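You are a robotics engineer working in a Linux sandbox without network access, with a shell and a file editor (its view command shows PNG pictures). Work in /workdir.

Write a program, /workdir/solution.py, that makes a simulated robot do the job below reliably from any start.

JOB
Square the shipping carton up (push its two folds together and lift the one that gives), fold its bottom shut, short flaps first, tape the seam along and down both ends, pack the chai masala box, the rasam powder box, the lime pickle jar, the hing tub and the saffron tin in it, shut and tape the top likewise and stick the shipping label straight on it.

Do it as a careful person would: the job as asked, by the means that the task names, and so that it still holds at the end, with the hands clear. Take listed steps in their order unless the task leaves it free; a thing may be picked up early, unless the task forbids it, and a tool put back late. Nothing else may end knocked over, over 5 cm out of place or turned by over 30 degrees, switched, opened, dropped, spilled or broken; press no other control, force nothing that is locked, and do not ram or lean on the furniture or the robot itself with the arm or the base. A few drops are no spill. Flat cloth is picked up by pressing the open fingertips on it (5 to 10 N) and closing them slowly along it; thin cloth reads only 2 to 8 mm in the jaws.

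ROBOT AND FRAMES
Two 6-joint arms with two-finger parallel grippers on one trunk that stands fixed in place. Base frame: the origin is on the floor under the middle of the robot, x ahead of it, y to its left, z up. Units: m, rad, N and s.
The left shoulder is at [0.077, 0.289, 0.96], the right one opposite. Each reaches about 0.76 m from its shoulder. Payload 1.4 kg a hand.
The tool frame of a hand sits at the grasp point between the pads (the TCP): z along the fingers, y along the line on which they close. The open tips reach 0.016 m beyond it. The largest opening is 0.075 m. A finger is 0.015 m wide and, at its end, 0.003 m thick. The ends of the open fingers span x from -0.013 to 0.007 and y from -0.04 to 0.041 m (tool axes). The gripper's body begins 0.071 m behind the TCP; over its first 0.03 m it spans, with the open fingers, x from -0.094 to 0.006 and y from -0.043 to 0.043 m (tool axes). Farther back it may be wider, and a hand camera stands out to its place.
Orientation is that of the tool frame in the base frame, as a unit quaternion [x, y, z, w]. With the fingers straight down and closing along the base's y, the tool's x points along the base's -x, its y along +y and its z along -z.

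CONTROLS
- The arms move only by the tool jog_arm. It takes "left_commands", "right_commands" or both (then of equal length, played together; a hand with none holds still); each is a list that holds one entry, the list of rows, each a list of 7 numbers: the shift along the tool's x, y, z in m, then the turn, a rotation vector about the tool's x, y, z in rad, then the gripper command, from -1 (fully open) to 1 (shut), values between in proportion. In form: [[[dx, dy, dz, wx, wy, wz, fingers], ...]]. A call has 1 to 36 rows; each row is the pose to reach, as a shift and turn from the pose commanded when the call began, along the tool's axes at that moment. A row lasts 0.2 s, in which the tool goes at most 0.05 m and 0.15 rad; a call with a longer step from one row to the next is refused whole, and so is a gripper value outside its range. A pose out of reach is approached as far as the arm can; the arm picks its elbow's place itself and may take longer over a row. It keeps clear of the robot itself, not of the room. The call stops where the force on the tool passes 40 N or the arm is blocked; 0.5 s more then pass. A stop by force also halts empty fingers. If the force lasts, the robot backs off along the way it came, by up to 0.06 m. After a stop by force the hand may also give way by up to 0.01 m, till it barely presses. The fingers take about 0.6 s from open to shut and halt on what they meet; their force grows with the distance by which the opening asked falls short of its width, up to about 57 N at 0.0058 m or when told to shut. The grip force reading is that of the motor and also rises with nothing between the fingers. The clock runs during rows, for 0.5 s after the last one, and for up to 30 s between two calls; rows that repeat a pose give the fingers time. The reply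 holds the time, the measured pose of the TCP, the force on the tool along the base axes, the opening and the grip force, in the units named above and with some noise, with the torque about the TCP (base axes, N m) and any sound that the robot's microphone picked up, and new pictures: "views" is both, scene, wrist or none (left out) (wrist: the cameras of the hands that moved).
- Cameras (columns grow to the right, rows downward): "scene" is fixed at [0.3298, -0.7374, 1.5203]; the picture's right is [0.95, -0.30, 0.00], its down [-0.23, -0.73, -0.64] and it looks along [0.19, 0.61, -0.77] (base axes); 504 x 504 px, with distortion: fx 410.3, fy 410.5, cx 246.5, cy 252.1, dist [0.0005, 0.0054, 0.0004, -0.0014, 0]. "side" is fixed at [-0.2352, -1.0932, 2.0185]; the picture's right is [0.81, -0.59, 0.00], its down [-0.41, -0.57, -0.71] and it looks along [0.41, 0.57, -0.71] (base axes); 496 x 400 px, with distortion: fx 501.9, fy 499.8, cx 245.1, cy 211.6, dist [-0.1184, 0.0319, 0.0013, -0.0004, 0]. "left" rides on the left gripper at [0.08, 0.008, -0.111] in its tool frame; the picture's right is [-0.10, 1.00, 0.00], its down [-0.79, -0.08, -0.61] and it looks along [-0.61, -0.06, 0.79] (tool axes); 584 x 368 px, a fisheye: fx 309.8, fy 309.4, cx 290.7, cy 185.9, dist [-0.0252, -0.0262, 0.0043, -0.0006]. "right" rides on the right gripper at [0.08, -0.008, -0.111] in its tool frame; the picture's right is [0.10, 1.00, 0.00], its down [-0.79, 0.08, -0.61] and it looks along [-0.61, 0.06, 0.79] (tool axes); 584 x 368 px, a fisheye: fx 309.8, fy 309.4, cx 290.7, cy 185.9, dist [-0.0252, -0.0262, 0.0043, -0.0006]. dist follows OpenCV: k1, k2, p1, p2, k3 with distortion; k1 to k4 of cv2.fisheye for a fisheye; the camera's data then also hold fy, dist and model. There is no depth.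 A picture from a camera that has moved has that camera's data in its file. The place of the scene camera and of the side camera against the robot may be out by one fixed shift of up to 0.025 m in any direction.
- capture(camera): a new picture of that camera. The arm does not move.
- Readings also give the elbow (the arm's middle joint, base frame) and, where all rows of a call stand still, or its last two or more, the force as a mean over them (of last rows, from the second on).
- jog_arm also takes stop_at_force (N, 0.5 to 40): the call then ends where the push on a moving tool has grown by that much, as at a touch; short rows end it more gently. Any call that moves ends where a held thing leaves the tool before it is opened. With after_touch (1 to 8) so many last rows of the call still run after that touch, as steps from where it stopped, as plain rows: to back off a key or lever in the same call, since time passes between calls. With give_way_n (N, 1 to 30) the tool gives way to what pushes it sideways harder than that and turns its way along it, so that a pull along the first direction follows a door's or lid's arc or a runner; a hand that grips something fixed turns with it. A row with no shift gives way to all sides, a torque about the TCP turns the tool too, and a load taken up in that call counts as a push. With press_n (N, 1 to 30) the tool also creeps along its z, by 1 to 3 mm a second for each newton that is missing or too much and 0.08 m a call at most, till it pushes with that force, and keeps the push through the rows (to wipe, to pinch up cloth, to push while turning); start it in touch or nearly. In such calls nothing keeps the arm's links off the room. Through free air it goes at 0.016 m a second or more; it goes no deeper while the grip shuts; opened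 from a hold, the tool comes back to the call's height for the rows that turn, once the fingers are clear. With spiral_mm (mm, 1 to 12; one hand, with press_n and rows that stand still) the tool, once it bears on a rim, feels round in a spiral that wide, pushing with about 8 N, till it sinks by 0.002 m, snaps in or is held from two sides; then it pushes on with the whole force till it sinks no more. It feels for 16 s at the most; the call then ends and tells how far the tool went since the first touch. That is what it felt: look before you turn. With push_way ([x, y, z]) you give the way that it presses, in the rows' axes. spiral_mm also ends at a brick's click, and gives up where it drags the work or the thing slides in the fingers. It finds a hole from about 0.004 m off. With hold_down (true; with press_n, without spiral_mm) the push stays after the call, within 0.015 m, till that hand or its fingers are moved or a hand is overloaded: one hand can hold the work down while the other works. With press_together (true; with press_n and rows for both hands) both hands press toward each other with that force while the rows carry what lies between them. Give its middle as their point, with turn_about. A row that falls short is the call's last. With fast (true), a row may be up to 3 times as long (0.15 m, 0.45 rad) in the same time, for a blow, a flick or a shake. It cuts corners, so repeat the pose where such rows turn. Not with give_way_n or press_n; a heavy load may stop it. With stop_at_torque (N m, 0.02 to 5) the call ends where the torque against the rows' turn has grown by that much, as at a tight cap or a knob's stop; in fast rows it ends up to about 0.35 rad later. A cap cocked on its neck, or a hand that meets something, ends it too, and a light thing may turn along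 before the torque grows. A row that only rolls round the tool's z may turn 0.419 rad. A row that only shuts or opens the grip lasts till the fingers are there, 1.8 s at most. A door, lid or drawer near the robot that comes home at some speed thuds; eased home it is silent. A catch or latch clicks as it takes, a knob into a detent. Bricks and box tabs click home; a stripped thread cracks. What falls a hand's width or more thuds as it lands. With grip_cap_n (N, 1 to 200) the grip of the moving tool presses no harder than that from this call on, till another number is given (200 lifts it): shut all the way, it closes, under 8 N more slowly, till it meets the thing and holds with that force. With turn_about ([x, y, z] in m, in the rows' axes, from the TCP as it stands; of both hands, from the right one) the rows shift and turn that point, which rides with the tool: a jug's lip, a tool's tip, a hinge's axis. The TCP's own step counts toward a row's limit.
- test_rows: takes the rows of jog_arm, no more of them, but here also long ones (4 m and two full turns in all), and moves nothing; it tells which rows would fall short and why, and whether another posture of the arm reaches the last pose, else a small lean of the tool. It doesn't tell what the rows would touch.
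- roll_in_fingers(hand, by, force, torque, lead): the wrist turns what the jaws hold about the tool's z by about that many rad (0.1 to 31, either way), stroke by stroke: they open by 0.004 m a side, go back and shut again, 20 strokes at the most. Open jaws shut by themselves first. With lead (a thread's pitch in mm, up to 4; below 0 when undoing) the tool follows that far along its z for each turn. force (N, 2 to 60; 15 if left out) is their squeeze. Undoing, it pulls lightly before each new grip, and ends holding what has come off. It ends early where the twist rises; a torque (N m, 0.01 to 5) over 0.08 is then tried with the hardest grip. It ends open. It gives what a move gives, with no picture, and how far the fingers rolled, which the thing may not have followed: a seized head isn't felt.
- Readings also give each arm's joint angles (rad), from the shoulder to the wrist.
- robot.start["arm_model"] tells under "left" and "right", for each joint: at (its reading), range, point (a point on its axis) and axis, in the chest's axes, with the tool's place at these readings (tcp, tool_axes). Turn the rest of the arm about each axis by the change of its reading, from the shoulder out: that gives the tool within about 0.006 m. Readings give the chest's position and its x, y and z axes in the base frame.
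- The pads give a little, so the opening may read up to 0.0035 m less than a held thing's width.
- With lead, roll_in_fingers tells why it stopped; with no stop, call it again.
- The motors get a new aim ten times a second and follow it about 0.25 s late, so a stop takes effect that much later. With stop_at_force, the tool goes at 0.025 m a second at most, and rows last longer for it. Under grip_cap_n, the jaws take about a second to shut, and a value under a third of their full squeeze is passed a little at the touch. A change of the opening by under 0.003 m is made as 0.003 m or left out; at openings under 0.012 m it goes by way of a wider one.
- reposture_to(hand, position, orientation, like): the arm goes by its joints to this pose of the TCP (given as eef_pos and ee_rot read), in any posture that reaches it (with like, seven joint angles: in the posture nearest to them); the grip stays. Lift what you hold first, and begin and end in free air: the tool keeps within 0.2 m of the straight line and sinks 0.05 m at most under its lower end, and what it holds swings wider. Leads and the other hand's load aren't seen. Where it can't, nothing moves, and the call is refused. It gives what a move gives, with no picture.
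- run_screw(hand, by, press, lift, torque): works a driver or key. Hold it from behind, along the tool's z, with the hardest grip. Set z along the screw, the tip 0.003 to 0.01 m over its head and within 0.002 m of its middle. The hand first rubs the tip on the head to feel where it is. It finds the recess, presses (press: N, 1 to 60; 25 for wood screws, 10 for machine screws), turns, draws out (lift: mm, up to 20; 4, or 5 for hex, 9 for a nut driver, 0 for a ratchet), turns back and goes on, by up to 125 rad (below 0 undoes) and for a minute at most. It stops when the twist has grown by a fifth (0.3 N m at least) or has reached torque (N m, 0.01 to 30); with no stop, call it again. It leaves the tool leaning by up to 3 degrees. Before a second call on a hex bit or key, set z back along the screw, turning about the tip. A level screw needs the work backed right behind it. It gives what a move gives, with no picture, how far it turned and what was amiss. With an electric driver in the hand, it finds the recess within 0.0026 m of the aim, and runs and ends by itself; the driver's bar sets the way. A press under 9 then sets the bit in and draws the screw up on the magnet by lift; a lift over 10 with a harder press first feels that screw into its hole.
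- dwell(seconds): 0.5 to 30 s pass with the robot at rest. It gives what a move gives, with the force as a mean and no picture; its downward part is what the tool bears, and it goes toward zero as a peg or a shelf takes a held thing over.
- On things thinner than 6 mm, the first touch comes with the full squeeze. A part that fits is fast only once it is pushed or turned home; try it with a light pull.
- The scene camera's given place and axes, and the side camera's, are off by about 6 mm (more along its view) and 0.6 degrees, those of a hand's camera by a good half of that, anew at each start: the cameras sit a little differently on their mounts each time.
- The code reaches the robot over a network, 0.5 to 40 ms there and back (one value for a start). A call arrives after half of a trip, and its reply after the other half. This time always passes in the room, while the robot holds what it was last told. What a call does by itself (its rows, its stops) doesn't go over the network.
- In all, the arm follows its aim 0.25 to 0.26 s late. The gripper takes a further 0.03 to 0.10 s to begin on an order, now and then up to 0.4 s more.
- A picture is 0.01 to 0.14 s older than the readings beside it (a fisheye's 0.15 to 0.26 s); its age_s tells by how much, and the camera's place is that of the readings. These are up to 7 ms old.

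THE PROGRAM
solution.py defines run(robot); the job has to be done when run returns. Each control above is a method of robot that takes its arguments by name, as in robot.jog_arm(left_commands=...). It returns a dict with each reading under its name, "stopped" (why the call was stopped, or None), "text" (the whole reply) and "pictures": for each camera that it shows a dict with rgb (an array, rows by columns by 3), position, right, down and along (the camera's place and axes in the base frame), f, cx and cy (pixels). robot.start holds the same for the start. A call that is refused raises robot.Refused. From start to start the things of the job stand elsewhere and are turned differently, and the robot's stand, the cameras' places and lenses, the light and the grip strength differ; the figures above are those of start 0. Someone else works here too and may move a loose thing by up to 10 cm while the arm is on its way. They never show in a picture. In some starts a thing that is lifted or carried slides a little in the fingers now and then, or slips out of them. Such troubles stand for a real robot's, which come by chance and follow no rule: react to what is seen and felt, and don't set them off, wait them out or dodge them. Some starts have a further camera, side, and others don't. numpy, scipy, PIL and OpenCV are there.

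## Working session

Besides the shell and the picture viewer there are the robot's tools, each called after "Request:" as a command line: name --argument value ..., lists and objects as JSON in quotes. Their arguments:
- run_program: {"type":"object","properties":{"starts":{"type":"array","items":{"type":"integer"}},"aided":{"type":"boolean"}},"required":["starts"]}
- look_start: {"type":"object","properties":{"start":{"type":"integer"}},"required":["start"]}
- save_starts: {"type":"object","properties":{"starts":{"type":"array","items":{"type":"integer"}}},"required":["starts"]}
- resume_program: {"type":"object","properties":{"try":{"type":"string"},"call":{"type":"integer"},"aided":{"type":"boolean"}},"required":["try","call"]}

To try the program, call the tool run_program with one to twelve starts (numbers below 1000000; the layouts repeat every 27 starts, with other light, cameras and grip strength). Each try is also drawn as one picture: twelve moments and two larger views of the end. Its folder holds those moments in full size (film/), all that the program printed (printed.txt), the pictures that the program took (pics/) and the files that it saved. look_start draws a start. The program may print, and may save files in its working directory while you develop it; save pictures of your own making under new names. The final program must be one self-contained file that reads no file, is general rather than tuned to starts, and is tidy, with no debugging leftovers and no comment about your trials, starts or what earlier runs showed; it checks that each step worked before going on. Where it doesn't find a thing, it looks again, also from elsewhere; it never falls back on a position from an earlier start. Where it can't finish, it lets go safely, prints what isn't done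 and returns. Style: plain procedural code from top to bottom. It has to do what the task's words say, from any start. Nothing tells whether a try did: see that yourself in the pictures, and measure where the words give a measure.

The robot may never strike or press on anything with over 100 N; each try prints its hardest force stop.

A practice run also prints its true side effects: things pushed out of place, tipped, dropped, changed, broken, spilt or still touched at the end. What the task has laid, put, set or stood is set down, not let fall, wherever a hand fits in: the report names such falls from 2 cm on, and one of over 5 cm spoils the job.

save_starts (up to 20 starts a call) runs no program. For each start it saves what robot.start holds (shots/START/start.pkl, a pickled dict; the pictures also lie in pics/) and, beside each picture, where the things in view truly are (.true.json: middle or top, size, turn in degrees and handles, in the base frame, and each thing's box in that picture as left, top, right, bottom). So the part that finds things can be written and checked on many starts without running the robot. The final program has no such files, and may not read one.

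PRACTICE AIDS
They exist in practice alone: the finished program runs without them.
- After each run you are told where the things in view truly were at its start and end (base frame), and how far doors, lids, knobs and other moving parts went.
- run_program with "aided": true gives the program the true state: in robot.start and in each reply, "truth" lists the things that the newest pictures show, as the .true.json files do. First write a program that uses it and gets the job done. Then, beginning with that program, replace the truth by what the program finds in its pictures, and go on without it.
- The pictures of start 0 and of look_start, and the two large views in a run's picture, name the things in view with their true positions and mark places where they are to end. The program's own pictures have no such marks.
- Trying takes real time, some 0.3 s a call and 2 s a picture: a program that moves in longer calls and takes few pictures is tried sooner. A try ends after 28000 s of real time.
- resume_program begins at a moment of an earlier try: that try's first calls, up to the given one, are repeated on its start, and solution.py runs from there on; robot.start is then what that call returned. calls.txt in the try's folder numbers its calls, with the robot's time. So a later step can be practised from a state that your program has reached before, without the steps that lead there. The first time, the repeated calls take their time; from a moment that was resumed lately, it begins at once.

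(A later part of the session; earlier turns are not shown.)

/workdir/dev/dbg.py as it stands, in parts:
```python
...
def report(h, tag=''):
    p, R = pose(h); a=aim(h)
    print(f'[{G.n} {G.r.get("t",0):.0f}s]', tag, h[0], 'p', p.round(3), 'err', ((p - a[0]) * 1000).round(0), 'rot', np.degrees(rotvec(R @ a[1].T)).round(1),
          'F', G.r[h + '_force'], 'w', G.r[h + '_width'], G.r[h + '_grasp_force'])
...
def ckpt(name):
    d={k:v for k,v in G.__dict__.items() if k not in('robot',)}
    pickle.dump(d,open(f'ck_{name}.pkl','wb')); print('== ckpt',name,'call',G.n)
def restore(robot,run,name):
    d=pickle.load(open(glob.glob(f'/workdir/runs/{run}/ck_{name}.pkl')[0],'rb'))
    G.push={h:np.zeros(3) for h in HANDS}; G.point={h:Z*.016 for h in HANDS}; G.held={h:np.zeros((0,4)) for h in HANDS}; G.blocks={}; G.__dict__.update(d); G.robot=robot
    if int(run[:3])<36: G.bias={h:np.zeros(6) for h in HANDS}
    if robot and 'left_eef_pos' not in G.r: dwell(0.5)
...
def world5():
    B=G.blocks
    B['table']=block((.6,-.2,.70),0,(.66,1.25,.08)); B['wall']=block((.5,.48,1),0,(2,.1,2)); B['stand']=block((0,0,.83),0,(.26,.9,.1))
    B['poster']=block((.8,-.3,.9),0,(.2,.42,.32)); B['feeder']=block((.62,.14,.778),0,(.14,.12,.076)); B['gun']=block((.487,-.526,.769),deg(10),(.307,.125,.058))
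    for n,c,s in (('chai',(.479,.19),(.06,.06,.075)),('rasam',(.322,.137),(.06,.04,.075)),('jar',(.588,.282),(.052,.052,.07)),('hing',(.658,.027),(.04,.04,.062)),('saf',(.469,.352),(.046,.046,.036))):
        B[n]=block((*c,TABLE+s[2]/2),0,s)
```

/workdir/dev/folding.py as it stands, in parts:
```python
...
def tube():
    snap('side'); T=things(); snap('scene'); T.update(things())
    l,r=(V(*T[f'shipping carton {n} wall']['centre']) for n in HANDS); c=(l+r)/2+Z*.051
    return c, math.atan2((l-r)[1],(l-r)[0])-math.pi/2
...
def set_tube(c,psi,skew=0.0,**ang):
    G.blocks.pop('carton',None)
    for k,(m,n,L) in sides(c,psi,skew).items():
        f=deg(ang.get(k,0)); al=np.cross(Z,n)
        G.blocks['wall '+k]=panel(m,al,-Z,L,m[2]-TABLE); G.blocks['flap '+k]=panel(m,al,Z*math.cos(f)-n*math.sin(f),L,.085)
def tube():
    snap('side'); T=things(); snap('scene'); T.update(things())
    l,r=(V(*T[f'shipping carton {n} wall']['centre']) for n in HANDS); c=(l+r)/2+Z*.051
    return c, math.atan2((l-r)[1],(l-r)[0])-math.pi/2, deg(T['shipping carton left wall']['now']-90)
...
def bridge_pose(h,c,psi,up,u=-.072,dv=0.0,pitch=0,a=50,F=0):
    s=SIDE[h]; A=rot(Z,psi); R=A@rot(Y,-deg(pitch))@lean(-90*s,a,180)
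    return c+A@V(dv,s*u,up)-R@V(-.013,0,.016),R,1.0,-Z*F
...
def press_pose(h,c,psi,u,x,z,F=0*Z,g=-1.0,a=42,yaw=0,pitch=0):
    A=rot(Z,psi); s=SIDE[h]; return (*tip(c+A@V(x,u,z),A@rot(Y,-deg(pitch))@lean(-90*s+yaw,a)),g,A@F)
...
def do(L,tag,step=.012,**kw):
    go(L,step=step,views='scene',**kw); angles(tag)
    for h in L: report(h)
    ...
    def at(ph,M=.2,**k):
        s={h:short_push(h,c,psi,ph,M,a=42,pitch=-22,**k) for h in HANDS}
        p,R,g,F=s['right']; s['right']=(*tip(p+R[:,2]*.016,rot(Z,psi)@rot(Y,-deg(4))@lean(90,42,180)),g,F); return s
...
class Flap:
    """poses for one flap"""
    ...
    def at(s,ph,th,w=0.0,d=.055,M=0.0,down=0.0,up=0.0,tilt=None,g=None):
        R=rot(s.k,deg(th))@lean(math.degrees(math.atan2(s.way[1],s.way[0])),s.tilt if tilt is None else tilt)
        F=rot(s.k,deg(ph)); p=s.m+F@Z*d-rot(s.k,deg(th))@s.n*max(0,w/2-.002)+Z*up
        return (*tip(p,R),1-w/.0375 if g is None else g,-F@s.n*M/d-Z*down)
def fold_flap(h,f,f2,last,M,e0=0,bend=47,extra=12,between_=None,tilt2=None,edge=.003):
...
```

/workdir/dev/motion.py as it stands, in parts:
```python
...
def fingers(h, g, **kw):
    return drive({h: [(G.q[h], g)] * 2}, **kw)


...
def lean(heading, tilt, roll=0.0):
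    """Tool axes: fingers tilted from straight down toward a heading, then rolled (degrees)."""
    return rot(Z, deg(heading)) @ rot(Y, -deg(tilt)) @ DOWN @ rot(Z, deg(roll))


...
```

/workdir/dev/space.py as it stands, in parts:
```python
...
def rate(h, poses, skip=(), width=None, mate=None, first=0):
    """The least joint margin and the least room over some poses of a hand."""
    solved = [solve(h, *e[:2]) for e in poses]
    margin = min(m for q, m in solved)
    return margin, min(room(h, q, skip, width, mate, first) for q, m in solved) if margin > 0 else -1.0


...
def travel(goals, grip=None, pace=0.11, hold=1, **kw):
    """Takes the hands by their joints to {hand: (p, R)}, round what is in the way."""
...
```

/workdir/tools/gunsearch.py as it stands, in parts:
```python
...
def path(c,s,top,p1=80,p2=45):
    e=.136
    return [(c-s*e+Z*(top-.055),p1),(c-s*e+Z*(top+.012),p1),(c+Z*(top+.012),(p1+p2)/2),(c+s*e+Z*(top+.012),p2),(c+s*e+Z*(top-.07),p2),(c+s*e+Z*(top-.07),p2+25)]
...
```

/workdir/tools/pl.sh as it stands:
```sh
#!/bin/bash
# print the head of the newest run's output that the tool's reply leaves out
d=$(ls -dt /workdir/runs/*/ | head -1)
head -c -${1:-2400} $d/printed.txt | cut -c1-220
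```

Request:
resume_program --try "036_start5" --call 47 --aided true

```text
start 5: the program ran to its end; ended at 230 s after 41 calls; force stops 0; side effects: none; picture: runs/045_start5/film.png
truly, at the start (base frame, m): shipping carton middle [0.478, -0.105, 0.742], turned -90.0 degrees; chai masala box middle [0.479, 0.19, 0.777], turned -68.0 degrees; shipping carton inside top [0.433, -0.105, 0.828], turned -90.0 degrees; rasam powder box middle [0.333, 0.112, 0.777], turned 81.0 degrees; lime pickle jar middle [0.588, 0.282, 0.775], turned -138.0 degrees; hing tub middle [0.658, 0.027, 0.771], turned -71.0 degrees; saffron tin middle [0.469, 0.352, 0.758], turned 96.0 degrees; shipping label middle [0.603, 0.14, 0.815], turned -90.0 degrees; shipping carton left bottom flap middle [0.388, -0.07, 0.749], turned to 0.0 degrees (shut 90.0, open 0.0); shipping carton front bottom flap middle [0.384, -0.105, 0.742], turned to 0.0 degrees (shut 90.0, open 0.0); shipping carton left wall middle [0.478, -0.07, 0.749], turned to 2.0 degrees (shut 90.0, open 0.0); shipping carton back bottom flap middle [0.384, -0.275, 0.752], turned to 0.0 degrees (shut 90.0, open 0.0); shipping carton right bottom flap middle [0.388, -0.31, 0.745], turned to -0.0 degrees (shut 90.0, open 0.0); shipping carton back wall middle [0.478, -0.275, 0.752], turned to 178.0 degrees (shut 90.0, open 0.0); label feeder middle [0.629, 0.14, 0.777], turned -90.0 degrees; shipping carton left top flap middle [0.568, -0.07, 0.749], turned to 0.0 degrees (shut 90.0, open 0.0)
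truly, at the end (base frame, m): shipping carton middle [0.395, -0.228, 0.876], turned -77.0 degrees; chai masala box middle [0.479, 0.19, 0.777], turned -68.0 degrees; shipping carton inside top [0.48, -0.209, 0.921], turned -77.0 degrees; rasam powder box middle [0.322, 0.137, 0.777], turned 82.0 degrees; lime pickle jar middle [0.588, 0.282, 0.775], turned -138.0 degrees; hing tub middle [0.658, 0.027, 0.771], turned -71.0 degrees; saffron tin middle [0.469, 0.352, 0.758], turned 96.0 degrees; shipping label middle [0.603, 0.14, 0.815], turned -90.0 degrees; shipping carton front bottom flap middle [0.394, -0.228, 0.97], turned to -1.4 degrees (shut 90.0, open 0.0); shipping carton left bottom flap middle [0.457, -0.112, 0.962], turned to 25.3 degrees (shut 90.0, open 0.0); shipping carton back bottom flap middle [0.57, -0.195, 0.97], turned to -5.7 degrees (shut 90.0, open 0.0); shipping carton right bottom flap middle [0.505, -0.314, 0.963], turned to 23.2 degrees (shut 90.0, open 0.0); shipping carton left wall middle [0.453, -0.093, 0.876], turned to 87.4 degrees (shut 90.0, open 0.0); shipping carton back wall middle [0.566, -0.196, 0.876], turned to 92.6 degrees (shut 90.0, open 0.0); shipping carton right wall middle [0.508, -0.331, 0.876], turned to 87.4 degrees (shut 90.0, open 0.0); shipping carton front top flap middle [0.395, -0.228, 0.783], turned to -0.2 degrees (shut 90.0, open 0.0)
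truly, parts that move: shipping carton left bottom flap turns from 90 (shut) to 0 (open) degrees: 0 at the start, -2.5 to 48.3 on the way, 25.3 at the end; shipping carton front bottom flap turns from 90 (shut) to 0 (open) degrees: 0 at the start, -2.5 to 2.6 on the way, -1.4 at the end; shipping carton left wall turns from 90 (shut) to 0 (open) degrees: 2 at the start, 2 to 98.7 on the way, 87.4 at the end; shipping carton back bottom flap turns from 90 (shut) to 0 (open) degrees: 0 at the start, -7.1 to 2.5 on the way, -5.7 at the end; shipping carton right bottom flap turns from 90 (shut) to 0 (open) degrees: -0 at the start, -0.1 to 47.2 on the way, 23.2 at the end; shipping carton back wall turns from 90 (shut) to 0 (open) degrees: 178 at the start, 81.3 to 178 on the way, 92.6 at the end; shipping carton left top flap turns from 90 (shut) to 0 (open) degrees: 0 at the start, -0.1 to 0 on the way, -0.1 at the end; shipping carton right wall turns from 90 (shut) to 0 (open) degrees: 68.7 at the start, 68.7 to 98.7 on the way, 87.4 at the end
 left B=21 left T=-0 left wall=90 right B=30 carton:[0.314, -0.262, 0.876] yaw -80.0 tilt 87
[74 204s]  r p [ 0.422 -0.19   1.082] err [ 16. -25.  24.] rot [ 0.4 -3.4  1. ] F [-0.6, 1.9, -2.4] w 0.0 43.7
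[75 207s] rolled back B=-2 back T=1 back wall=94 front B=-1 left B=21 left T=-0 left wall=86 right B=23 carton:[0.306, -0.273, 0.876] yaw -75.0 tilt 90
[75 207s]  l p [ 0.43  -0.103  0.925] err [-15.   5. -39.] rot [4.9 5.7 0.5] F [-6.5, 5.1, -0.7] w 0.0516 0.0
[76 209s] down back B=-2 back T=1 back wall=94 front B=-1 left B=21 left T=-0 left wall=86 right B=23 carton:[0.306, -0.273, 0.876] yaw -75.0 tilt 90
[76 209s]  l p [ 0.421 -0.089  0.878] err [-21.  20. -64.] rot [9.6 9.4 2.2] F [0.2, -0.8, 1.4] w 0.0578 0.0
[77 211s] free back B=-2 back wall=94 front B=-1 left B=21 left T=-0 left wall=86 right B=23 right wall=86 carton:[0.306, -0.273, 0.876] yaw -75.0 tilt 90
[77 211s]  l p [ 0.454 -0.113  1.037] err [ 8. -4. -7.] rot [ 0.2 -0.1  0.5] F [-7.7, 3.4, -3.2] w 0.0578 0.1
[ 0.3915 -0.2565  0.927 ] 0.2619261929332691 -0.07504915783575612
== ckpt far call 79
[81 219s] pinch l p [ 0.29  -0.188  1.009] err [  8. -12.  24.] rot [-4.5 -1.8  0.9] F [0.3, 0.0, 6.2] w 0.0024 58.7
[83 222s] bent back B=-3 back wall=90 front B=3 front T=0 left B=29 left T=-0 left wall=90 right B=23 carton:[0.325, -0.265, 0.884] yaw -81.0 tilt 94
[83 222s]  l p [ 0.331 -0.178  1.012] err [ 13. -12.  41.] rot [ -6.1 -12.9   0.4] F [-5.1, 3.0, 11.0] w 0.0073 58.9
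[84 226s] rolled back B=-7 back wall=81 front B=-2 front T=-3 left B=48 left wall=98 right B=23 right wall=98 carton:[0.376, -0.233, 0.876] yaw -85.0 tilt 90
[84 226s]  l p [ 0.366 -0.174  0.988] err [ 12. -15.  22.] rot [-4.2 -3.4 -0. ] F [-4.6, 4.1, 5.8] w 0.0524 0.0
   stopped: stopped in row 4 (left hand): the arm was blocked (hand on something outside); the commanded pose is now the measured one []
[85 228s] down back B=-7 back wall=81 front B=-2 front T=-3 left B=48 left wall=99 right B=23 right wall=99 carton:[0.387, -0.233, 0.876] yaw -85.0 tilt 90
[85 228s]  l p [ 0.372 -0.177  0.988] err [ 1.  0. -1.] rot [ 0.1 -0.1 -0. ] F [-0.2, 0.5, 0.3] w 0.0583 0.0
[86 230s] free back B=-6 back wall=93 front B=-1 front T=-0 left B=25 left wall=87 right B=23 right wall=87 carton:[0.395, -0.228, 0.876] yaw -77.0 tilt 90
[86 230s]  l p [ 0.356 -0.158  1.04 ] err [ 3.  1. -4.] rot [ 0.9 -0.1  0.5] F [0.7, 0.5, -3.4] w 0.0583 0.0
(array([ 0.4805, -0.212 ,  0.927 ]), 0.22710569063400732, -0.04537856055185247)
== ckpt folded call 88
```

```bash
cd /workdir; tools/pl.sh
```

```text
[ 0.482  -0.1695  0.927 ] -0.032909924374955886 -0.36826447217080344
[51 151s] pinch r p [ 0.474 -0.285  0.989] err [ 3.  2. -3.] rot [ 0.2  0.1 -0.8] F [3.4, 1.2, -0.1] w 0.0027 59.0
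[53 156s] bent back B=-6 back wall=91 front B=1 front T=2 left B=0 right B=47 right T=1 right wall=89 carton:[0.382, -0.124, 0.876] yaw -101.0 tilt 90
[53 156s]  r p [ 0.446 -0.211  0.967] err [ 6.  5. -9.] rot [ 2.2 -0.2 -1.2] F [-5.2, -6.1, 1.3] w 0.0027 58.3
   !! reach right 0 -0.099 [0.58 0.82 1.08 1.63 2.63 0.71] [ 0.4422 -0.2072  0.9678]
   !! reach right 1 -0.014 [0.58 0.78 1.12 1.55 2.58 0.67] [ 0.443  -0.203   0.9626]
   note 54 ['the right forearm leant on something, up to 5 N']
[54 159s] rolled back B=-6 back wall=96 front B=1 front T=1 left B=1 right B=25 right T=1 right wall=84 carton:[0.392, -0.082, 0.876] yaw -102.0 tilt 90
[54 159s]  r p [ 0.447 -0.189  0.96 ] err [ 1. -2. -6.] rot [-1.   1.6 -0.7] F [4.5, 2.2, 1.9] w 0.0521 0.1
[55 161s] down back B=-6 back T=4 back wall=98 front B=1 front T=-1 right B=25 right T=1 right wall=82 carton:[0.398, -0.075, 0.876] yaw -102.0 tilt 90
[55 161s]  r p [ 0.452 -0.189  0.941] err [ 5. -5. 11.] rot [-1.2 -0.  -1.4] F [1.2, 2.1, 17.2] w 0.0586 2.6
[56 163s] free back B=-6 back wall=98 front B=1 left B=1 left wall=82 right B=24 right T=1 right wall=82 carton:[0.397, -0.075, 0.876] yaw -102.0 tilt 90
[56 163s]  r p [ 0.453 -0.185  1.047] err [7. 2. 2.] rot [ 0.1 -0.7 -0.5] F [-4.9, -1.7, -3.0] w 0.0581 0.1
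[ 0.479 -0.103  0.927] -0.20707267711703153 -0.1308996938995747
   stopped: None ['right hand out of reach, approached as far as the arm can: row 9 (row 9: joint 4 at its end (1 is at the shoulder); short by 0.011 m and 0.017 rad)']
   note 59 ['right hand out of reach, approached as far as the arm can: row 9 (row 9: joint 4 at its end (1 is at the shoulder); short by 0.011 m and 0.017 rad)']
   !! reach right 2 -0.23 [0.7  1.06 0.24 1.56 2.01 0.98] [0.4961 0.0171 0.9919]
   !! reach right 3 -0.23 [0.7  1.06 0.24 1.56 2.01 0.98] [0.4961 0.0171 0.9919]
   !! reach right 4 -0.23 [0.7  1.06 0.24 1.56 2.01 0.98] [0.4961 0.0171 0.9919]
[60 168s] pinch r p [ 0.5   -0.017  0.989] err [ 19. -22.   8.] rot [ 0.3 -1.9  1. ] F [-4.6, -3.3, 0.1] w 0.0024 59.4
[62 173s] bent back B=-6 back T=2 back wall=96 front B=-2 left B=43 left T=-0 left wall=84 right B=24 carton:[0.344, -0.18, 0.88] yaw -86.0 tilt 91
[62 173s]  r p [ 0.438 -0.102  0.973] err [  8. -39.  -3.] rot [-5.1  1.   0.6] F [2.5, 0.7, 2.7] w 0.0027 58.8
[63 177s] rolled back B=-6 back wall=98 front B=-1 left B=22 left T=-0 left wall=82 right B=23 right wall=82 carton:[0.348, -0.195, 0.876] yaw -90.0 tilt 90
[63 177s]  r p [ 0.444 -0.121  0.981] err [ 16. -29.  15.] rot [-0.3 -1.6  0.7] F [-4.3, -2.7, -0.8] w 0.0518 0.7
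[64 178s] down back B=-6 back T=3 back wall=99 front B=-2 left B=27 left T=-0 left wall=81 right B=23 carton:[0.351, -0.195, 0.88] yaw -90.0 tilt 90
[64 178s]  r p [ 0.45  -0.117  0.953] err [ 23. -22.  24.] rot [ 0.9 -2.6  1.5] F [2.3, 1.9, 11.7] w 0.0583 2.1
[65 180s] free back B=-6 back wall=98 front B=-2 left B=21 left T=-0 left wall=82 right B=23 right wall=82 carton:[0.347, -0.199, 0.876] yaw -90.0 tilt 90
[65 180s]  r p [ 0.445 -0.118  1.069] err [ 18. -25.  24.] rot [ 0.5 -3.7  0.3] F [-5.0, -4.2, -4.1] w 0.0578 0.1
[ 0.433 -0.212  0.927] -0.008196537749912594 -0.14660765716752377
== ckpt short call 67
[69 189s] pinch l p [ 0.518 -0.106  0.984] err [-1.  2. -4.] rot [1.2 1.8 1.3] F [-1.7, 1.1, -0.5] w 0.0027 58.8
[72 198s] bridge back B=-3 back wall=100 front B=-2 left B=21 left T=-0 left wall=80 right B=28 right wall=80 carton:[0.341, -0.207, 0.877] yaw -88.0 tilt 90
[72 198s]  r p [ 0.424 -0.168  1.003] err [ 17. -20.  62.] rot [ 2.1 -5.4  0.7] F [-3.5, 5.0, 26.5] w 0.0 43.3
   note 73 ['the right forearm leant on something, up to 4 N']
[73 201s] bent back B=2 back T=1 back wall=90 front B=-1 left B=21 left T=-0 left wall=90 right B=30 carton:[0.314, -0.262, 0.875] yaw -79.0 tilt 89
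[73 201s]  l p [ 0.465 -0.108  0.977] err [-13.  -1.   5.] rot [-3.6 15.2  1. ] F [3.1, 0.0, 13.9] w 0.0175 59.3
[74 204s] unbridge back B=2 back T=1 back wall=90 front B=-1 left B=21 left T=-0 left wall=90 right B=30 carton:[0.314, -0.262, 0.876] yaw -80.0 tilt 87
[74 204
```

```bash
cd /workdir
cat >> dev/folding.py <<'EOF'
def close_long():
    c,psi,sk=tube(); print(c,psi,sk); set_tube(c,psi,0,left=52,right=52,far=-5)
    br=lambda up,u=-.067,**k: bridge_pose('right',c,psi,up,u,dv=-.026,pitch=2,a=47,**k)
    def bridge(i):
        if i==0:
            do({'right':[br(.09,.03),br(.08,-.075),br(.05,-.072,F=1),br(-.006,F=5)]},'bridge')
        else: do({'right':[br(.04),br(.11,u=-.05)]},'unbridge')
    f=Flap('far',c,psi,0,70,.09); fold_flap('left',f,f,90,.4,bend=52,extra=8,between_=bridge,tilt2=58,edge=.007)
    c,psi,sk=tube(); print(c,psi,sk); set_tube(c,psi,0,left=90,right=90,far=48); ckpt('far')
    f=Flap('near',c,psi,0,78,.09); fold_flap('left',f,f,90,.4,bend=52,extra=8,tilt2=58,edge=.007)
EOF
cat > solution.py <<'EOF'
import sys; sys.path.insert(0, '/workdir/dev')
from folding import *
def run(robot):
    restore(robot,'044_start5','short'); world5()
    close_long(); print(tube()); ckpt('folded')
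EOF
```

```text
(no output)
```

Request:
resume_program --try "044_start5" --call 63 --aided true

```text
start 5: the program ran to its end; ended at 231 s after 22 calls; force stops 0; side effects: none; picture: runs/046_start5/film.png
truly, at the start (base frame, m): shipping carton middle [0.478, -0.105, 0.742], turned -90.0 degrees; chai masala box middle [0.479, 0.19, 0.777], turned -68.0 degrees; shipping carton inside top [0.433, -0.105, 0.828], turned -90.0 degrees; rasam powder box middle [0.333, 0.112, 0.777], turned 81.0 degrees; lime pickle jar middle [0.588, 0.282, 0.775], turned -138.0 degrees; hing tub middle [0.658, 0.027, 0.771], turned -71.0 degrees; saffron tin middle [0.469, 0.352, 0.758], turned 96.0 degrees; shipping label middle [0.603, 0.14, 0.815], turned -90.0 degrees; shipping carton left bottom flap middle [0.388, -0.07, 0.749], turned to 0.0 degrees (shut 90.0, open 0.0); shipping carton front bottom flap middle [0.384, -0.105, 0.742], turned to 0.0 degrees (shut 90.0, open 0.0); shipping carton left wall middle [0.478, -0.07, 0.749], turned to 2.0 degrees (shut 90.0, open 0.0); shipping carton back bottom flap middle [0.384, -0.275, 0.752], turned to 0.0 degrees (shut 90.0, open 0.0); shipping carton right bottom flap middle [0.388, -0.31, 0.745], turned to -0.0 degrees (shut 90.0, open 0.0); shipping carton back wall middle [0.478, -0.275, 0.752], turned to 178.0 degrees (shut 90.0, open 0.0); label feeder middle [0.629, 0.14, 0.777], turned -90.0 degrees; shipping carton left top flap middle [0.568, -0.07, 0.749], turned to 0.0 degrees (shut 90.0, open 0.0)
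truly, at the end (base frame, m): shipping carton middle [0.365, -0.163, 0.876], turned -97.0 degrees; chai masala box middle [0.479, 0.19, 0.777], turned -68.0 degrees; shipping carton inside top [0.451, -0.173, 0.921], turned -97.0 degrees; rasam powder box middle [0.322, 0.137, 0.777], turned 82.0 degrees; lime pickle jar middle [0.588, 0.282, 0.775], turned -138.0 degrees; hing tub middle [0.658, 0.027, 0.771], turned -71.0 degrees; saffron tin middle [0.469, 0.352, 0.758], turned 96.0 degrees; shipping label middle [0.603, 0.14, 0.815], turned -90.0 degrees; shipping carton front bottom flap middle [0.366, -0.163, 0.97], turned to 1.2 degrees (shut 90.0, open 0.0); shipping carton left bottom flap middle [0.461, -0.094, 0.929], turned to 82.0 degrees (shut 90.0, open 0.0); shipping carton back bottom flap middle [0.527, -0.181, 0.969], turned to 14.8 degrees (shut 90.0, open 0.0); shipping carton left wall middle [0.466, -0.052, 0.876], turned to 90.4 degrees (shut 90.0, open 0.0); shipping carton right bottom flap middle [0.442, -0.252, 0.932], turned to 78.9 degrees (shut 90.0, open 0.0); shipping carton back wall middle [0.538, -0.183, 0.876], turned to 89.6 degrees (shut 90.0, open 0.0); shipping carton left top flap middle [0.466, -0.051, 0.787], turned to -0.6 degrees (shut 90.0, open 0.0); shipping carton right wall middle [0.437, -0.294, 0.876], turned to 90.4 degrees (shut 90.0, open 0.0)
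truly, parts that move: shipping carton left bottom flap turns from 90 (shut) to 0 (open) degrees: 0 at the start, 0 to 103.5 on the way, 82 at the end; shipping carton front bottom flap turns from 90 (shut) to 0 (open) degrees: 0 at the start, -0.6 to 14.4 on the way, 1.2 at the end; shipping carton left wall turns from 90 (shut) to 0 (open) degrees: 2 at the start, 2 to 92.2 on the way, 90.4 at the end; shipping carton back bottom flap turns from 90 (shut) to 0 (open) degrees: 0 at the start, -5.6 to 50.2 on the way, 14.8 at the end; shipping carton right bottom flap turns from 90 (shut) to 0 (open) degrees: -0 at the start, -0 to 92.1 on the way, 78.9 at the end; shipping carton back wall turns from 90 (shut) to 0 (open) degrees: 178 at the start, 87.8 to 178 on the way, 89.6 at the end; shipping carton left top flap turns from 90 (shut) to 0 (open) degrees: 0 at the start, -0.6 to 0 on the way, -0.6 at the end; shipping carton right wall turns from 90 (shut) to 0 (open) degrees: 68.7 at the start, 68.7 to 92 on the way, 90.4 at the end
 0.491 -0.044  0.96 ] err [  1.  -6. -11.] rot [1.1 1.8 1.8] F [6.1, -9.5, 2.9] w 0.0027 58.7
[71 204s] unbridge back B=50 back T=0 back wall=88 front B=-0 left B=89 left T=-0 left wall=92 right B=86 carton:[0.359, -0.163, 0.876] yaw -87.0 tilt 90
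[71 204s]  r p [ 0.428 -0.096  1.056] err [ 8.  2. -2.] rot [-0.2 -0.2 -0.6] F [-0.6, 1.3, -2.0] w 0.0 45.6
[72 208s] rolled back B=24 back T=-2 back wall=89 front B=-0 left B=87 left T=-0 left wall=91 right B=81 carton:[0.32, -0.176, 0.876] yaw -80.0 tilt 90
[72 208s]  l p [ 0.453 -0.039  0.943] err [ -3.   1. -21.] rot [2.2 2.6 0.7] F [-5.4, 3.1, 1.5] w 0.0516 0.8
[73 209s] down back B=24 back T=-2 back wall=88 front B=-0 left B=104 left T=-0 left wall=92 right B=79 carton:[0.316, -0.175, 0.879] yaw -80.0 tilt 90
[73 209s]  l p [ 0.449 -0.041  0.93 ] err [ -4.  -1. -12.] rot [0.9 3.4 1.1] F [0.6, -0.4, 10.1] w 0.0575 0.3
[74 211s] free back B=22 back wall=88 front B=-0 left B=88 left T=-0 left wall=92 right B=79 right wall=92 carton:[0.315, -0.176, 0.876] yaw -79.0 tilt 90
[74 211s]  l p [ 0.463 -0.047  1.042] err [ 6. -7. -2.] rot [-0.1 -0.5 -0.3] F [-7.7, 1.8, -3.3] w 0.0575 0.2
[ 0.4    -0.1565  0.927 ] 0.19014347103354692 0.03316125578789236
== ckpt far call 76
[78 220s] pinch l p [ 0.299 -0.071  0.979] err [ 2. -3. -7.] rot [1.  0.8 1.2] F [-0.3, 1.0, 3.0] w 0.0027 59.0
[80 224s] bent back B=13 back wall=90 front B=14 front T=-0 left B=80 left T=-0 left wall=90 right B=79 carton:[0.355, -0.17, 0.903] yaw -81.0 tilt 101
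[80 224s]  l p [ 0.37  -0.063  0.993] err [35. -2. 23.] rot [ -2.6 -19.6   3.4] F [-4.2, 5.7, 11.2] w 0.0041 59.3
[81 228s] rolled back B=15 back wall=90 front B=1 front T=-2 left B=82 left T=-1 left wall=90 right B=79 carton:[0.365, -0.163, 0.876] yaw -97.0 tilt 90
[81 228s]  l p [ 0.38  -0.048  0.941] err [ 10.   9. -23.] rot [3.8 1.  3.3] F [-0.1, 1.2, -1.1] w 0.0524 0.4
[82 229s] down back B=15 back wall=90 front B=1 front T=-2 left B=82 left T=-1 left wall=90 right B=79 carton:[0.365, -0.163, 0.876] yaw -97.0 tilt 90
[82 229s]  l p [ 0.387 -0.054  0.936] err [14.  3. -6.] rot [ 1.9 -3.   2.4] F [-0.3, -0.1, 10.4] w 0.0586 0.3
[83 231s] free back B=15 back wall=90 front B=1 left B=82 left T=-1 left wall=90 right B=79 right wall=90 carton:[0.365, -0.163, 0.876] yaw -97.0 tilt 90
[83 231s]  l p [ 0.376 -0.06   1.039] err [ 7. -3. -5.] rot [ 1.  -0.3  1.8] F [0.0, 0.0, -3.1] w 0.0583 0.0
(array([ 0.4515, -0.173 ,  0.927 ]), -0.11926597995492819, 0.006981317007977417)
== ckpt folded call 85
```

```bash
cd /workdir; tools/pl.sh
```

```text
[ 0.448 -0.144  0.927] 0.024585209369860073 -0.04188790204786401
[67 192s] pinch l p [ 0.533 -0.039  0.985] err [ 3. -2. -3.] rot [ 0.7 -0.1  0.1] F [6.4, -3.1, 1.7] w 0.0027 58.9
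[69 198s] bridge back B=1 back wall=88 front B=-0 front T=-0 left B=77 left T=-0 left wall=92 right B=81 right wall=92 carton:[0.363, -0.159, 0.876] yaw -87.0 tilt 90
[69 198s]  r p [ 0.423 -0.07   0.963] err [ 3. 11. 21.] rot [ 3.4 -0.3  1.1] F [-2.0, 5.0, 12.4] w 0.0 45.7
[70 201s] bent back B=50 back T=1 back wall=88 front B=-0 front T=1 left B=90 left T=-0 left wall=92 right B=92 carton:[0.362, -0.165, 0.876] yaw -87.0 tilt 90
[70 201s]  l p [ 0.491 -0.044  0.96 ] err [  1.  -6. -11.] rot [1.1 1.8 1.8] F [6.1, -9.5, 2.9] w 0.0027 58.7
[71 20
```

```bash
cd /workdir
cat >> dev/folding.py <<'EOF'
def pinch(h,f,e0=0):
    travel({h:f.at(0,e0,d=.115)},grip=-.6)
    go({h:[f.at(0,e0,g=-.6),f.at(0,e0/2,g=.3),f.at(0,0,g=.7),f.at(0,0),f.at(0,0)]},step=.012,turn=.08); report(h,'pinch')
    if G.r[h+'_grasp_force']<30: fingers(h,.7); fingers(h,1.0); report(h,'again')
def close_long():
    c,psi,sk=tube(); print(c,psi,sk); set_tube(c,psi,0,left=52,right=52,far=-5); A=rot(Z,psi)
    br=lambda up,u=-.067,**k: bridge_pose('right',c,psi,up,u,dv=-.026,pitch=2,a=47,**k)
    f=Flap('far',c,psi,0,70,.09); h='left'
    pinch(h,f); go({h:[f.at(0,0,down=3)]})
    do({'right':[br(.09,.03),br(.08,-.075),br(.05,-.072,F=1),br(-.006,F=5)]},'bridge')
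    do({h:[f.at(5,11,down=5),f.at(20,28,down=6),f.at(40,45,down=5)]},'bent',.01,turn=.08)
    do({'right':[br(.04),br(.11,u=-.05)]},'unbridge')
    do({h:[f.at(55,57,down=4),f.at(70,70,down=4)]},'70',.01,turn=.08); set_tube(c,psi,0,left=90,right=90,far=70)
    def fp(ph,F,out=0):
        a=deg(ph); return (*tip(c+A@V(.085-.058*math.sin(a),-.035,.058*math.cos(a)+.003+out),A@lean(70,40,20)),1.0,-A@V(math.cos(a),0,math.sin(a))*F)
    print(rate('right',[fp(70,0,.04),fp(90,0)],first=22))
    travel({'right':fp(70,0,.04)},grip=1.0)
    do({'right':[fp(72,0),fp(76,7)]},'on')
    p,R=aim(h)
    do({h:[(p,R,.65,0*Z),(p,R,.65),(p,R,.65),(p+A@V(0,.06,.008),R,.65)]},'left off')
    do({'right':[fp(90,10),fp(90,18)]},'far shut')
    c,psi,sk=tube(); print(c,psi,sk); set_tube(c,psi,0,left=90,right=90,far=90); ckpt('far')
    f=Flap('near',c,psi,0,78,.09); pinch(h,f); M=.4; edge=.007; t2=56; b=62
    do({h:[f.at(5,11,down=3),f.at(20,28,down=4),f.at(45,50,down=4),f.at(b,b,M=M*.7)]},'bent',.01,turn=.08)
    do({h:[f.at(b,b-12,.018,M=M*.7),f.at(b+3,b-30,.034,M=M*.7,up=edge/2),f.at(b+7,0,.06,M=M*.8,up=edge,tilt=t2)]},'rolled',.01,turn=.1)
    do({h:[f.at(80,0,.075,M=M,up=edge,tilt=t2,d=.05),press_pose(h,c,psi,.085,0,.003,-Z*16,a=t2),press_pose(h,c,psi,.085,0,.003,-Z*18,a=t2)]},'down')
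    do({'right':[fp(90,0,.01),fp(90,0,.06)]},'right off')
EOF
cat > solution.py <<'EOF'
import sys; sys.path.insert(0, '/workdir/dev')
from folding import *
def run(robot):
    restore(robot,'044_start5','short'); world5()
    close_long(); print(tube()); ckpt('shut')
EOF
```

```text
(no output)
```

Request:
resume_program --try "044_start5" --call 63 --aided true

```text
start 5: the program ran to its end; ended at 236 s after 23 calls; force stops 0; side effects: order carton is still touched; order carton left bottom is still touched; order carton front bottom is still touched; picture: runs/047_start5/film.png
truly, at the start (base frame, m): shipping carton middle [0.478, -0.105, 0.742], turned -90.0 degrees; chai masala box middle [0.479, 0.19, 0.777], turned -68.0 degrees; shipping carton inside top [0.433, -0.105, 0.828], turned -90.0 degrees; rasam powder box middle [0.333, 0.112, 0.777], turned 81.0 degrees; lime pickle jar middle [0.588, 0.282, 0.775], turned -138.0 degrees; hing tub middle [0.658, 0.027, 0.771], turned -71.0 degrees; saffron tin middle [0.469, 0.352, 0.758], turned 96.0 degrees; shipping label middle [0.603, 0.14, 0.815], turned -90.0 degrees; shipping carton left bottom flap middle [0.388, -0.07, 0.749], turned to 0.0 degrees (shut 90.0, open 0.0); shipping carton front bottom flap middle [0.384, -0.105, 0.742], turned to 0.0 degrees (shut 90.0, open 0.0); shipping carton left wall middle [0.478, -0.07, 0.749], turned to 2.0 degrees (shut 90.0, open 0.0); shipping carton back bottom flap middle [0.384, -0.275, 0.752], turned to 0.0 degrees (shut 90.0, open 0.0); shipping carton right bottom flap middle [0.388, -0.31, 0.745], turned to -0.0 degrees (shut 90.0, open 0.0); shipping carton back wall middle [0.478, -0.275, 0.752], turned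 to 178.0 degrees (shut 90.0, open 0.0); label feeder middle [0.629, 0.14, 0.777], turned -90.0 degrees; shipping carton left top flap middle [0.568, -0.07, 0.749], turned to 0.0 degrees (shut 90.0, open 0.0)
truly, at the end (base frame, m): shipping carton middle [0.307, -0.116, 0.876], turned -112.0 degrees; chai masala box middle [0.479, 0.19, 0.777], turned -68.0 degrees; shipping carton inside top [0.388, -0.148, 0.921], turned -112.0 degrees; rasam powder box middle [0.322, 0.137, 0.777], turned 82.0 degrees; lime pickle jar middle [0.588, 0.282, 0.775], turned -138.0 degrees; hing tub middle [0.658, 0.027, 0.771], turned -71.0 degrees; shipping label middle [0.603, 0.14, 0.815], turned -90.0 degrees; shipping carton back bottom flap middle [0.444, -0.169, 0.96], turned to 39.2 degrees (shut 90.0, open 0.0); shipping carton left bottom flap middle [0.421, -0.068, 0.899], turned to 123.8 degrees (shut 90.0, open 0.0); shipping carton left wall middle [0.434, -0.035, 0.876], turned to 90.6 degrees (shut 90.0, open 0.0); shipping carton right bottom flap middle [0.358, -0.221, 0.926], turned to 85.6 degrees (shut 90.0, open 0.0); shipping carton front bottom flap middle [0.324, -0.123, 0.966], turned to 25.5 degrees (shut 90.0, open 0.0); shipping carton back wall middle [0.469, -0.179, 0.876], turned to 89.4 degrees (shut 90.0, open 0.0); shipping carton left top flap middle [0.434, -0.035, 0.786], turned to -0.0 degrees (shut 90.0, open 0.0); shipping carton right wall middle [0.343, -0.261, 0.876], turned to 90.6 degrees (shut 90.0, open 0.0); shipping carton front top flap middle [0.303, -0.114, 0.782], turned to -6.5 degrees (shut 90.0, open 0.0)
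truly, parts that move: shipping carton left bottom flap turns from 90 (shut) to 0 (open) degrees: 0 at the start, 0 to 123.9 on the way, 123.8 at the end; shipping carton front bottom flap turns from 90 (shut) to 0 (open) degrees: 0 at the start, -2.6 to 61.6 on the way, 25.5 at the end; shipping carton left wall turns from 90 (shut) to 0 (open) degrees: 2 at the start, 2 to 92.1 on the way, 90.6 at the end; shipping carton back bottom flap turns from 90 (shut) to 0 (open) degrees: 0 at the start, -5.6 to 71.7 on the way, 39.2 at the end; shipping carton right bottom flap turns from 90 (shut) to 0 (open) degrees: -0 at the start, -0 to 91.3 on the way, 85.6 at the end; shipping carton back wall turns from 90 (shut) to 0 (open) degrees: 178 at the start, 87.9 to 178 on the way, 89.4 at the end; shipping carton left top flap turns from 90 (shut) to 0 (open) degrees: 0 at the start, 0 to 0 on the way, -0 at the end; shipping carton right wall turns from 90 (shut) to 0 (open) degrees: 87.6 at the start, 87.6 to 92.1 on the way, 90.6 at the end
9, -1.4] w 0.0 45.6
[72 206s] 70 back B=70 back T=0 back wall=88 front B=-0 left B=89 left T=-0 left wall=92 right B=88 carton:[0.353, -0.155, 0.877] yaw -89.0 tilt 90
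[72 206s]  l p [ 0.475 -0.041  0.943] err [ 1. -3. -5.] rot [0.3 1.4 0.4] F [2.2, -1.8, 6.0] w 0.0027 58.9
(np.float64(0.4392468073753084), np.float64(0.034474876519088704))
[74 214s] on back B=72 back wall=88 front B=-0 left B=89 left T=-0 left wall=92 right B=88 right wall=92 carton:[0.352, -0.155, 0.876] yaw -88.0 tilt 90
[74 214s]  r p [ 0.49  -0.187  0.958] err [16.  1.  2.] rot [-0.6 -1.7 -1. ] F [7.4, 0.6, 8.6] w 0.0 45.4
[75 217s] left off back B=39 back T=-2 back wall=88 front B=-0 left B=89 left wall=92 right B=84 right wall=92 carton:[0.3, -0.138, 0.876] yaw -96.0 tilt 90
[75 217s]  l p [0.474 0.021 0.954] err [ 2. -1. -2.] rot [ 0.7 -0.6  0.5] F [3.7, -3.0, -3.2] w 0.0127 0.1
[76 218s] far shut back B=39 back T=-0 back wall=88 front B=-0 left B=89 left wall=92 right B=84 right wall=92 carton:[0.305, -0.139, 0.88] yaw -96.0 tilt 91
[76 218s]  r p [ 0.478 -0.196  0.942] err [ 5. -8. -1.] rot [-3.   0.2 -1.9] F [1.0, -1.1, 18.6] w 0.0 45.7
[ 0.3915 -0.1445  0.929 ] -0.10251996859298758 0.03490658503988659
== ckpt far call 78
[80 225s] pinch l p [ 0.322 -0.035  0.981] err [ 4. -4. -6.] rot [ 1.  -0.   1.4] F [1.2, 1.1, 1.6] w 0.0027 58.8
[81 229s] bent back B=34 back T=-2 back wall=90 front B=62 left B=88 left wall=90 right B=88 right wall=90 carton:[0.294, -0.134, 0.876] yaw -98.0 tilt 90
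[81 229s]  l p [ 0.36  -0.039  0.949] err [-9. -3. -7.] rot [ 0.4  0.6 -1.8] F [-8.8, 1.1, 5.0] w 0.0027 59.4
[82 232s] rolled back B=34 back T=1 back wall=89 front B=50 left B=87 left wall=91 right B=88 right wall=91 carton:[0.3, -0.114, 0.876] yaw -110.0 tilt 90
[82 232s]  l p [ 0.389 -0.043  0.963] err [-8. -1. -2.] rot [0.2 4.2 0.4] F [-2.6, 0.8, 4.3] w 0.0597 1.5
[83 234s] down back B=34 back T=4 back wall=90 front B=27 left B=124 left wall=90 right B=85 right wall=90 carton:[0.304, -0.114, 0.876] yaw -110.0 tilt 90
[83 234s]  l p [ 0.372 -0.038  0.922] err [-30.   9. -19.] rot [ 4.7  8.6 -0.1] F [-4.4, 0.9, 19.3] w 0.0748 0.0
[84 236s] right off back B=39 back wall=89 front B=26 left B=124 left T=-0 left wall=91 right B=86 right wall=91 carton:[0.307, -0.116, 0.876] yaw -112.0 tilt 90
[84 236s]  r p [ 0.425 -0.194  1.001] err [ 9. -6. -3.] rot [-2.2 -0.3 -1.7] F [-0.3, -1.7, -2.3] w 0.0 45.1
(array([ 0.3885, -0.148 ,  0.927 ]), -0.38279295849311457, 0.010471975511965877)
== ckpt shut call 86
```

```bash
cd /workdir; tools/pl.sh
```

```text
[ 0.448 -0.144  0.927] 0.024585209369860073 -0.04188790204786401
[67 192s] pinch l p [ 0.533 -0.039  0.985] err [ 3. -3. -3.] rot [ 0.4 -0.4  0.2] F [4.7, -2.8, 0.7] w 0.0027 58.9
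[69 198s] bridge back B=1 back wall=88 front B=-0 front T=-0 left B=79 left T=-0 left wall=92 right B=82 carton:[0.363, -0.16, 0.876] yaw -87.0 tilt 90
[69 198s]  r p [ 0.422 -0.069  0.96 ] err [ 2. 11. 18.] rot [ 3.3 -0.2  1.3] F [-1.5, 5.3, 11.2] w 0.0 44.9
[70 201s] bent back B=46 back wall=88 front B=-0 front T=0 left B=90 left T=-0 left wall=92 right B=91 carton:[0.362, -0.165, 0.876] yaw -87.0 tilt 90
[70 201s]  l p [ 0.494 -0.044  0.964] err [ 3. -6. -9.] rot [1.  1.2 1.9] F [5.4, -8.1, 3.7] w 0.0027 59.4
[71 204s] unbridge back B=46 back T=0 back wall=88 front B=-0 left B=89 left T=-0 left wall=92 right B=85 carton:[0.359, -0.165, 0.876] yaw -87.0 tilt 90
[71 204s]  r p [ 0.427 -0.095  1.057] err [ 7.  2. -1.] rot [-0.   0.1 -0.2] F [1.5, 1.9, -1.4] w 0.0 45.6
[72 206s] 70 back B=70 back T=0 back wall=88 front B=-0 left B=89 left T=-0 left
```

```bash
cd /workdir; ls runs/047_start5/pics | tail -30 | grep png | tr '\n' ' '; python3 - <<'EOF'
import cv2,glob,numpy as np
fs=sorted(glob.glob('/workdir/runs/047_start5/pics/*scene.png'))[-11:]
ims=[cv2.resize(cv2.imread(f)[40:340,110:410],None,fx=2.4,fy=2.4,interpolation=cv2.INTER_CUBIC) for f in fs]
cv2.imwrite('/workdir/v/a.png',np.vstack([np.hstack([ims[0],ims[2]]),np.hstack([ims[4],ims[9]])]))
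EOF
```

```text
098_scene.png 099_scene.png 100_scene.png 101_scene.png 103_scene.png 104_scene.png 105_scene.png 106_side.png 107_scene.png 110_scene.png 111_scene.png 112_scene.png 113_scene.png 114_side.png 115_scene.png 
```

View /workdir/v/a.png

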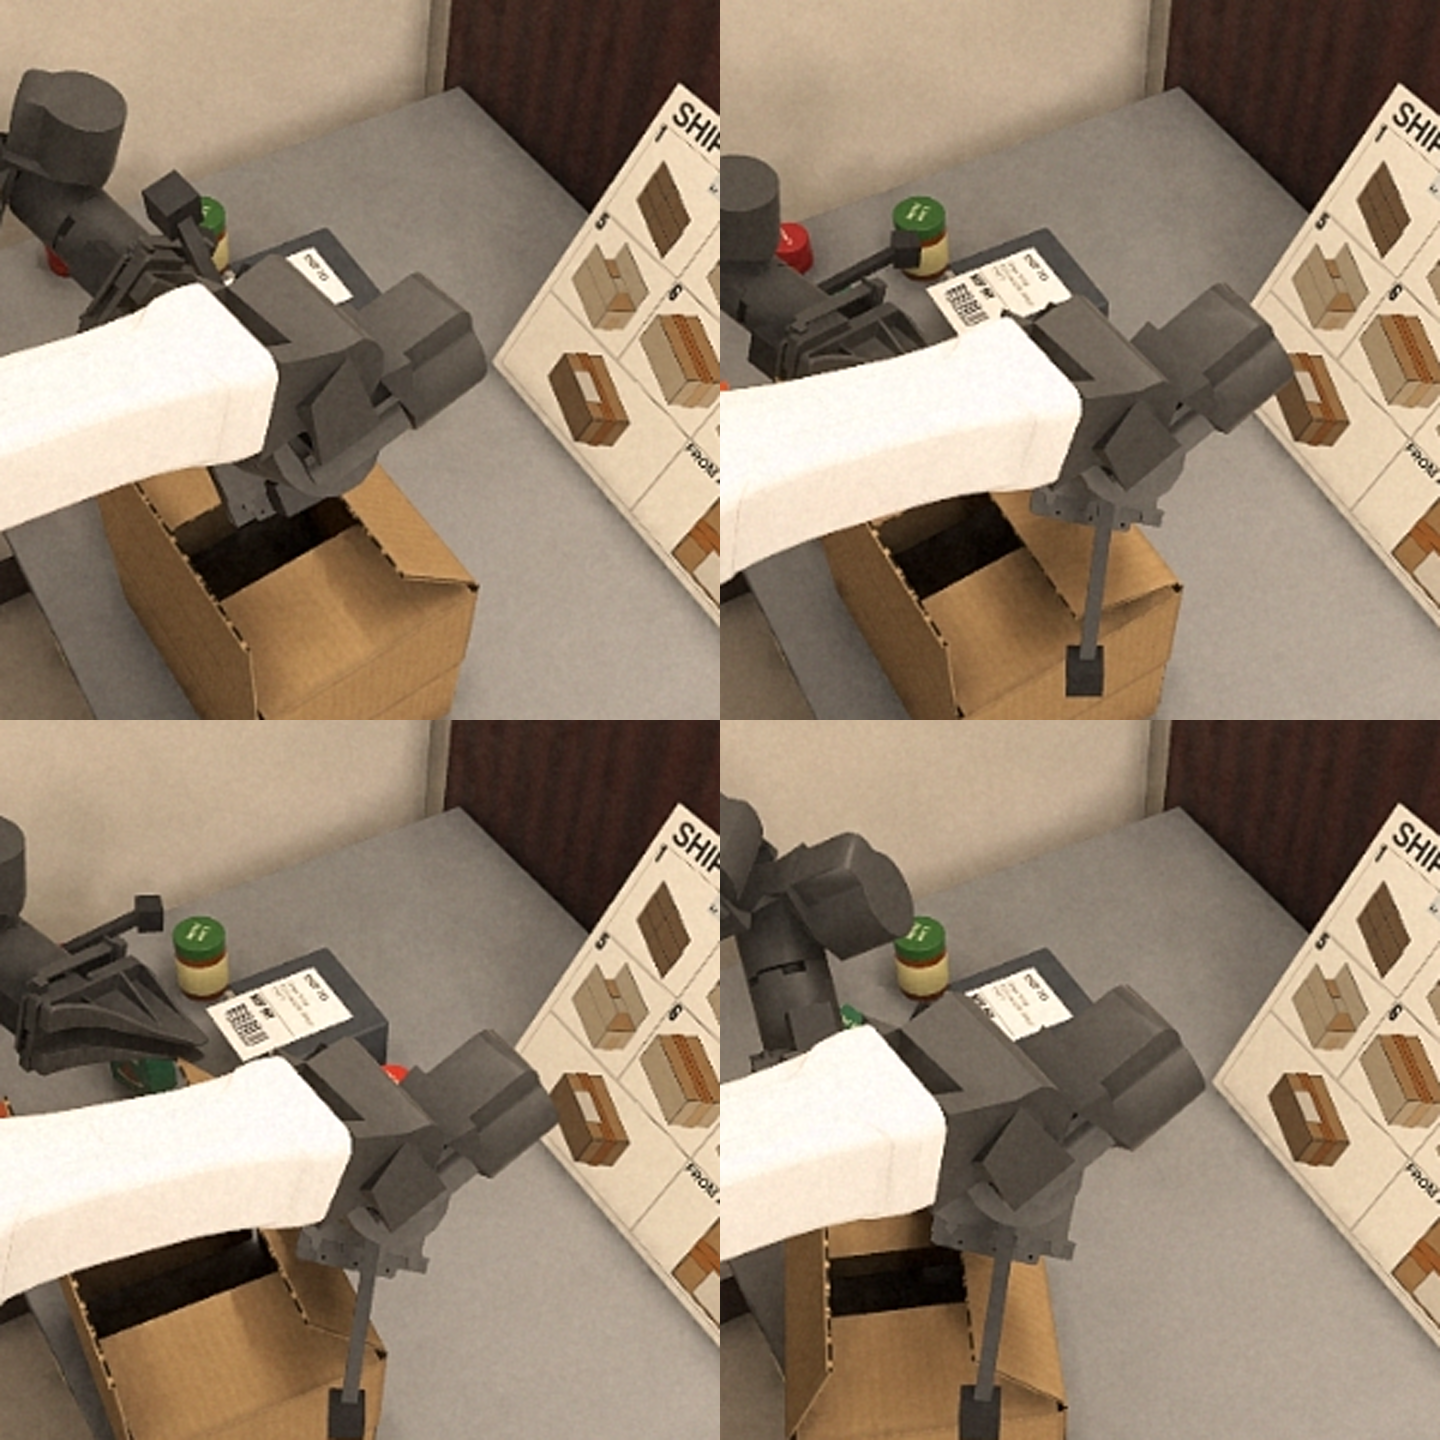

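```bash
cd /workdir
cat >> dev/folding.py <<'EOF'
def close_long():
    c,psi,sk=tube(); print(c,psi,sk); set_tube(c,psi,0,left=52,right=52,far=-5); A=rot(Z,psi)
    br=lambda up,u=-.067,dv=-.026,a=47,**k: bridge_pose('right',c,psi,up,u,dv=dv,pitch=2,a=a,**k)
    f=Flap('far',c,psi,0,70,.09); h='left'
    pinch(h,f); go({h:[f.at(0,0,down=3)]})
    do({'right':[br(.09,.03),br(.08,-.075),br(.05,-.072,F=1),br(-.006,F=5)]},'bridge')
    do({h:[f.at(5,11,down=5),f.at(20,28,down=6),f.at(40,45,down=5)]},'bent',.01,turn=.08)
    do({'right':[br(.04),br(.11,u=-.03)]},'unbridge')
    do({h:[f.at(55,57,down=4),f.at(72,72,down=4)]},'70',.01,turn=.08)
    a=f.at(38,38,g=.3)
    do({h:[f.at(38,38),a,(a[0]+A@V(0,.06,.03),a[1],.3)]},'free',.01,turn=.1); set_tube(c,psi,0,left=90,right=90,far=38); ckpt('far')
    f=Flap('near',c,psi,0,78,.09); pinch(h,f)
    do({h:[f.at(5,11,down=3),f.at(20,28,down=4),f.at(45,50,down=4),f.at(68,68,down=4)]},'bent',.01,turn=.08)
    bar=lambda up,F=0,dv=.008: br(up,-.025,dv,50,F=F)
    do({'right':[bar(.11,0,.015),bar(.075,0,.015),bar(.05,3,.015),bar(.025,6),bar(.018,9)]},'bar')
    p,R=aim(h)
    do({h:[(p,R,.65,0*Z),(p,R,.65),(p,R,.65),(p+A@V(0,.06,.008),R,.65)]},'left off')
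    do({'right':[bar(0,12,.003),bar(-.002,15,.003)]},'down'); set_tube(c,psi,0,left=90,right=90,far=90,near=90)
    c1,psi1,sk=tube(); print(c1,psi1,sk)
    pr=lambda z,F=0: press_pose(h,c1,psi1,.085,0,z,-Z*F,a=54)
    travel({h:pr(.04)},grip=-1.0)
    do({h:[pr(.004),pr(.002,18)]},'hold')
    do({'right':[bar(.01),bar(.1)]},'right off')
EOF
```

```text
(no output)
```

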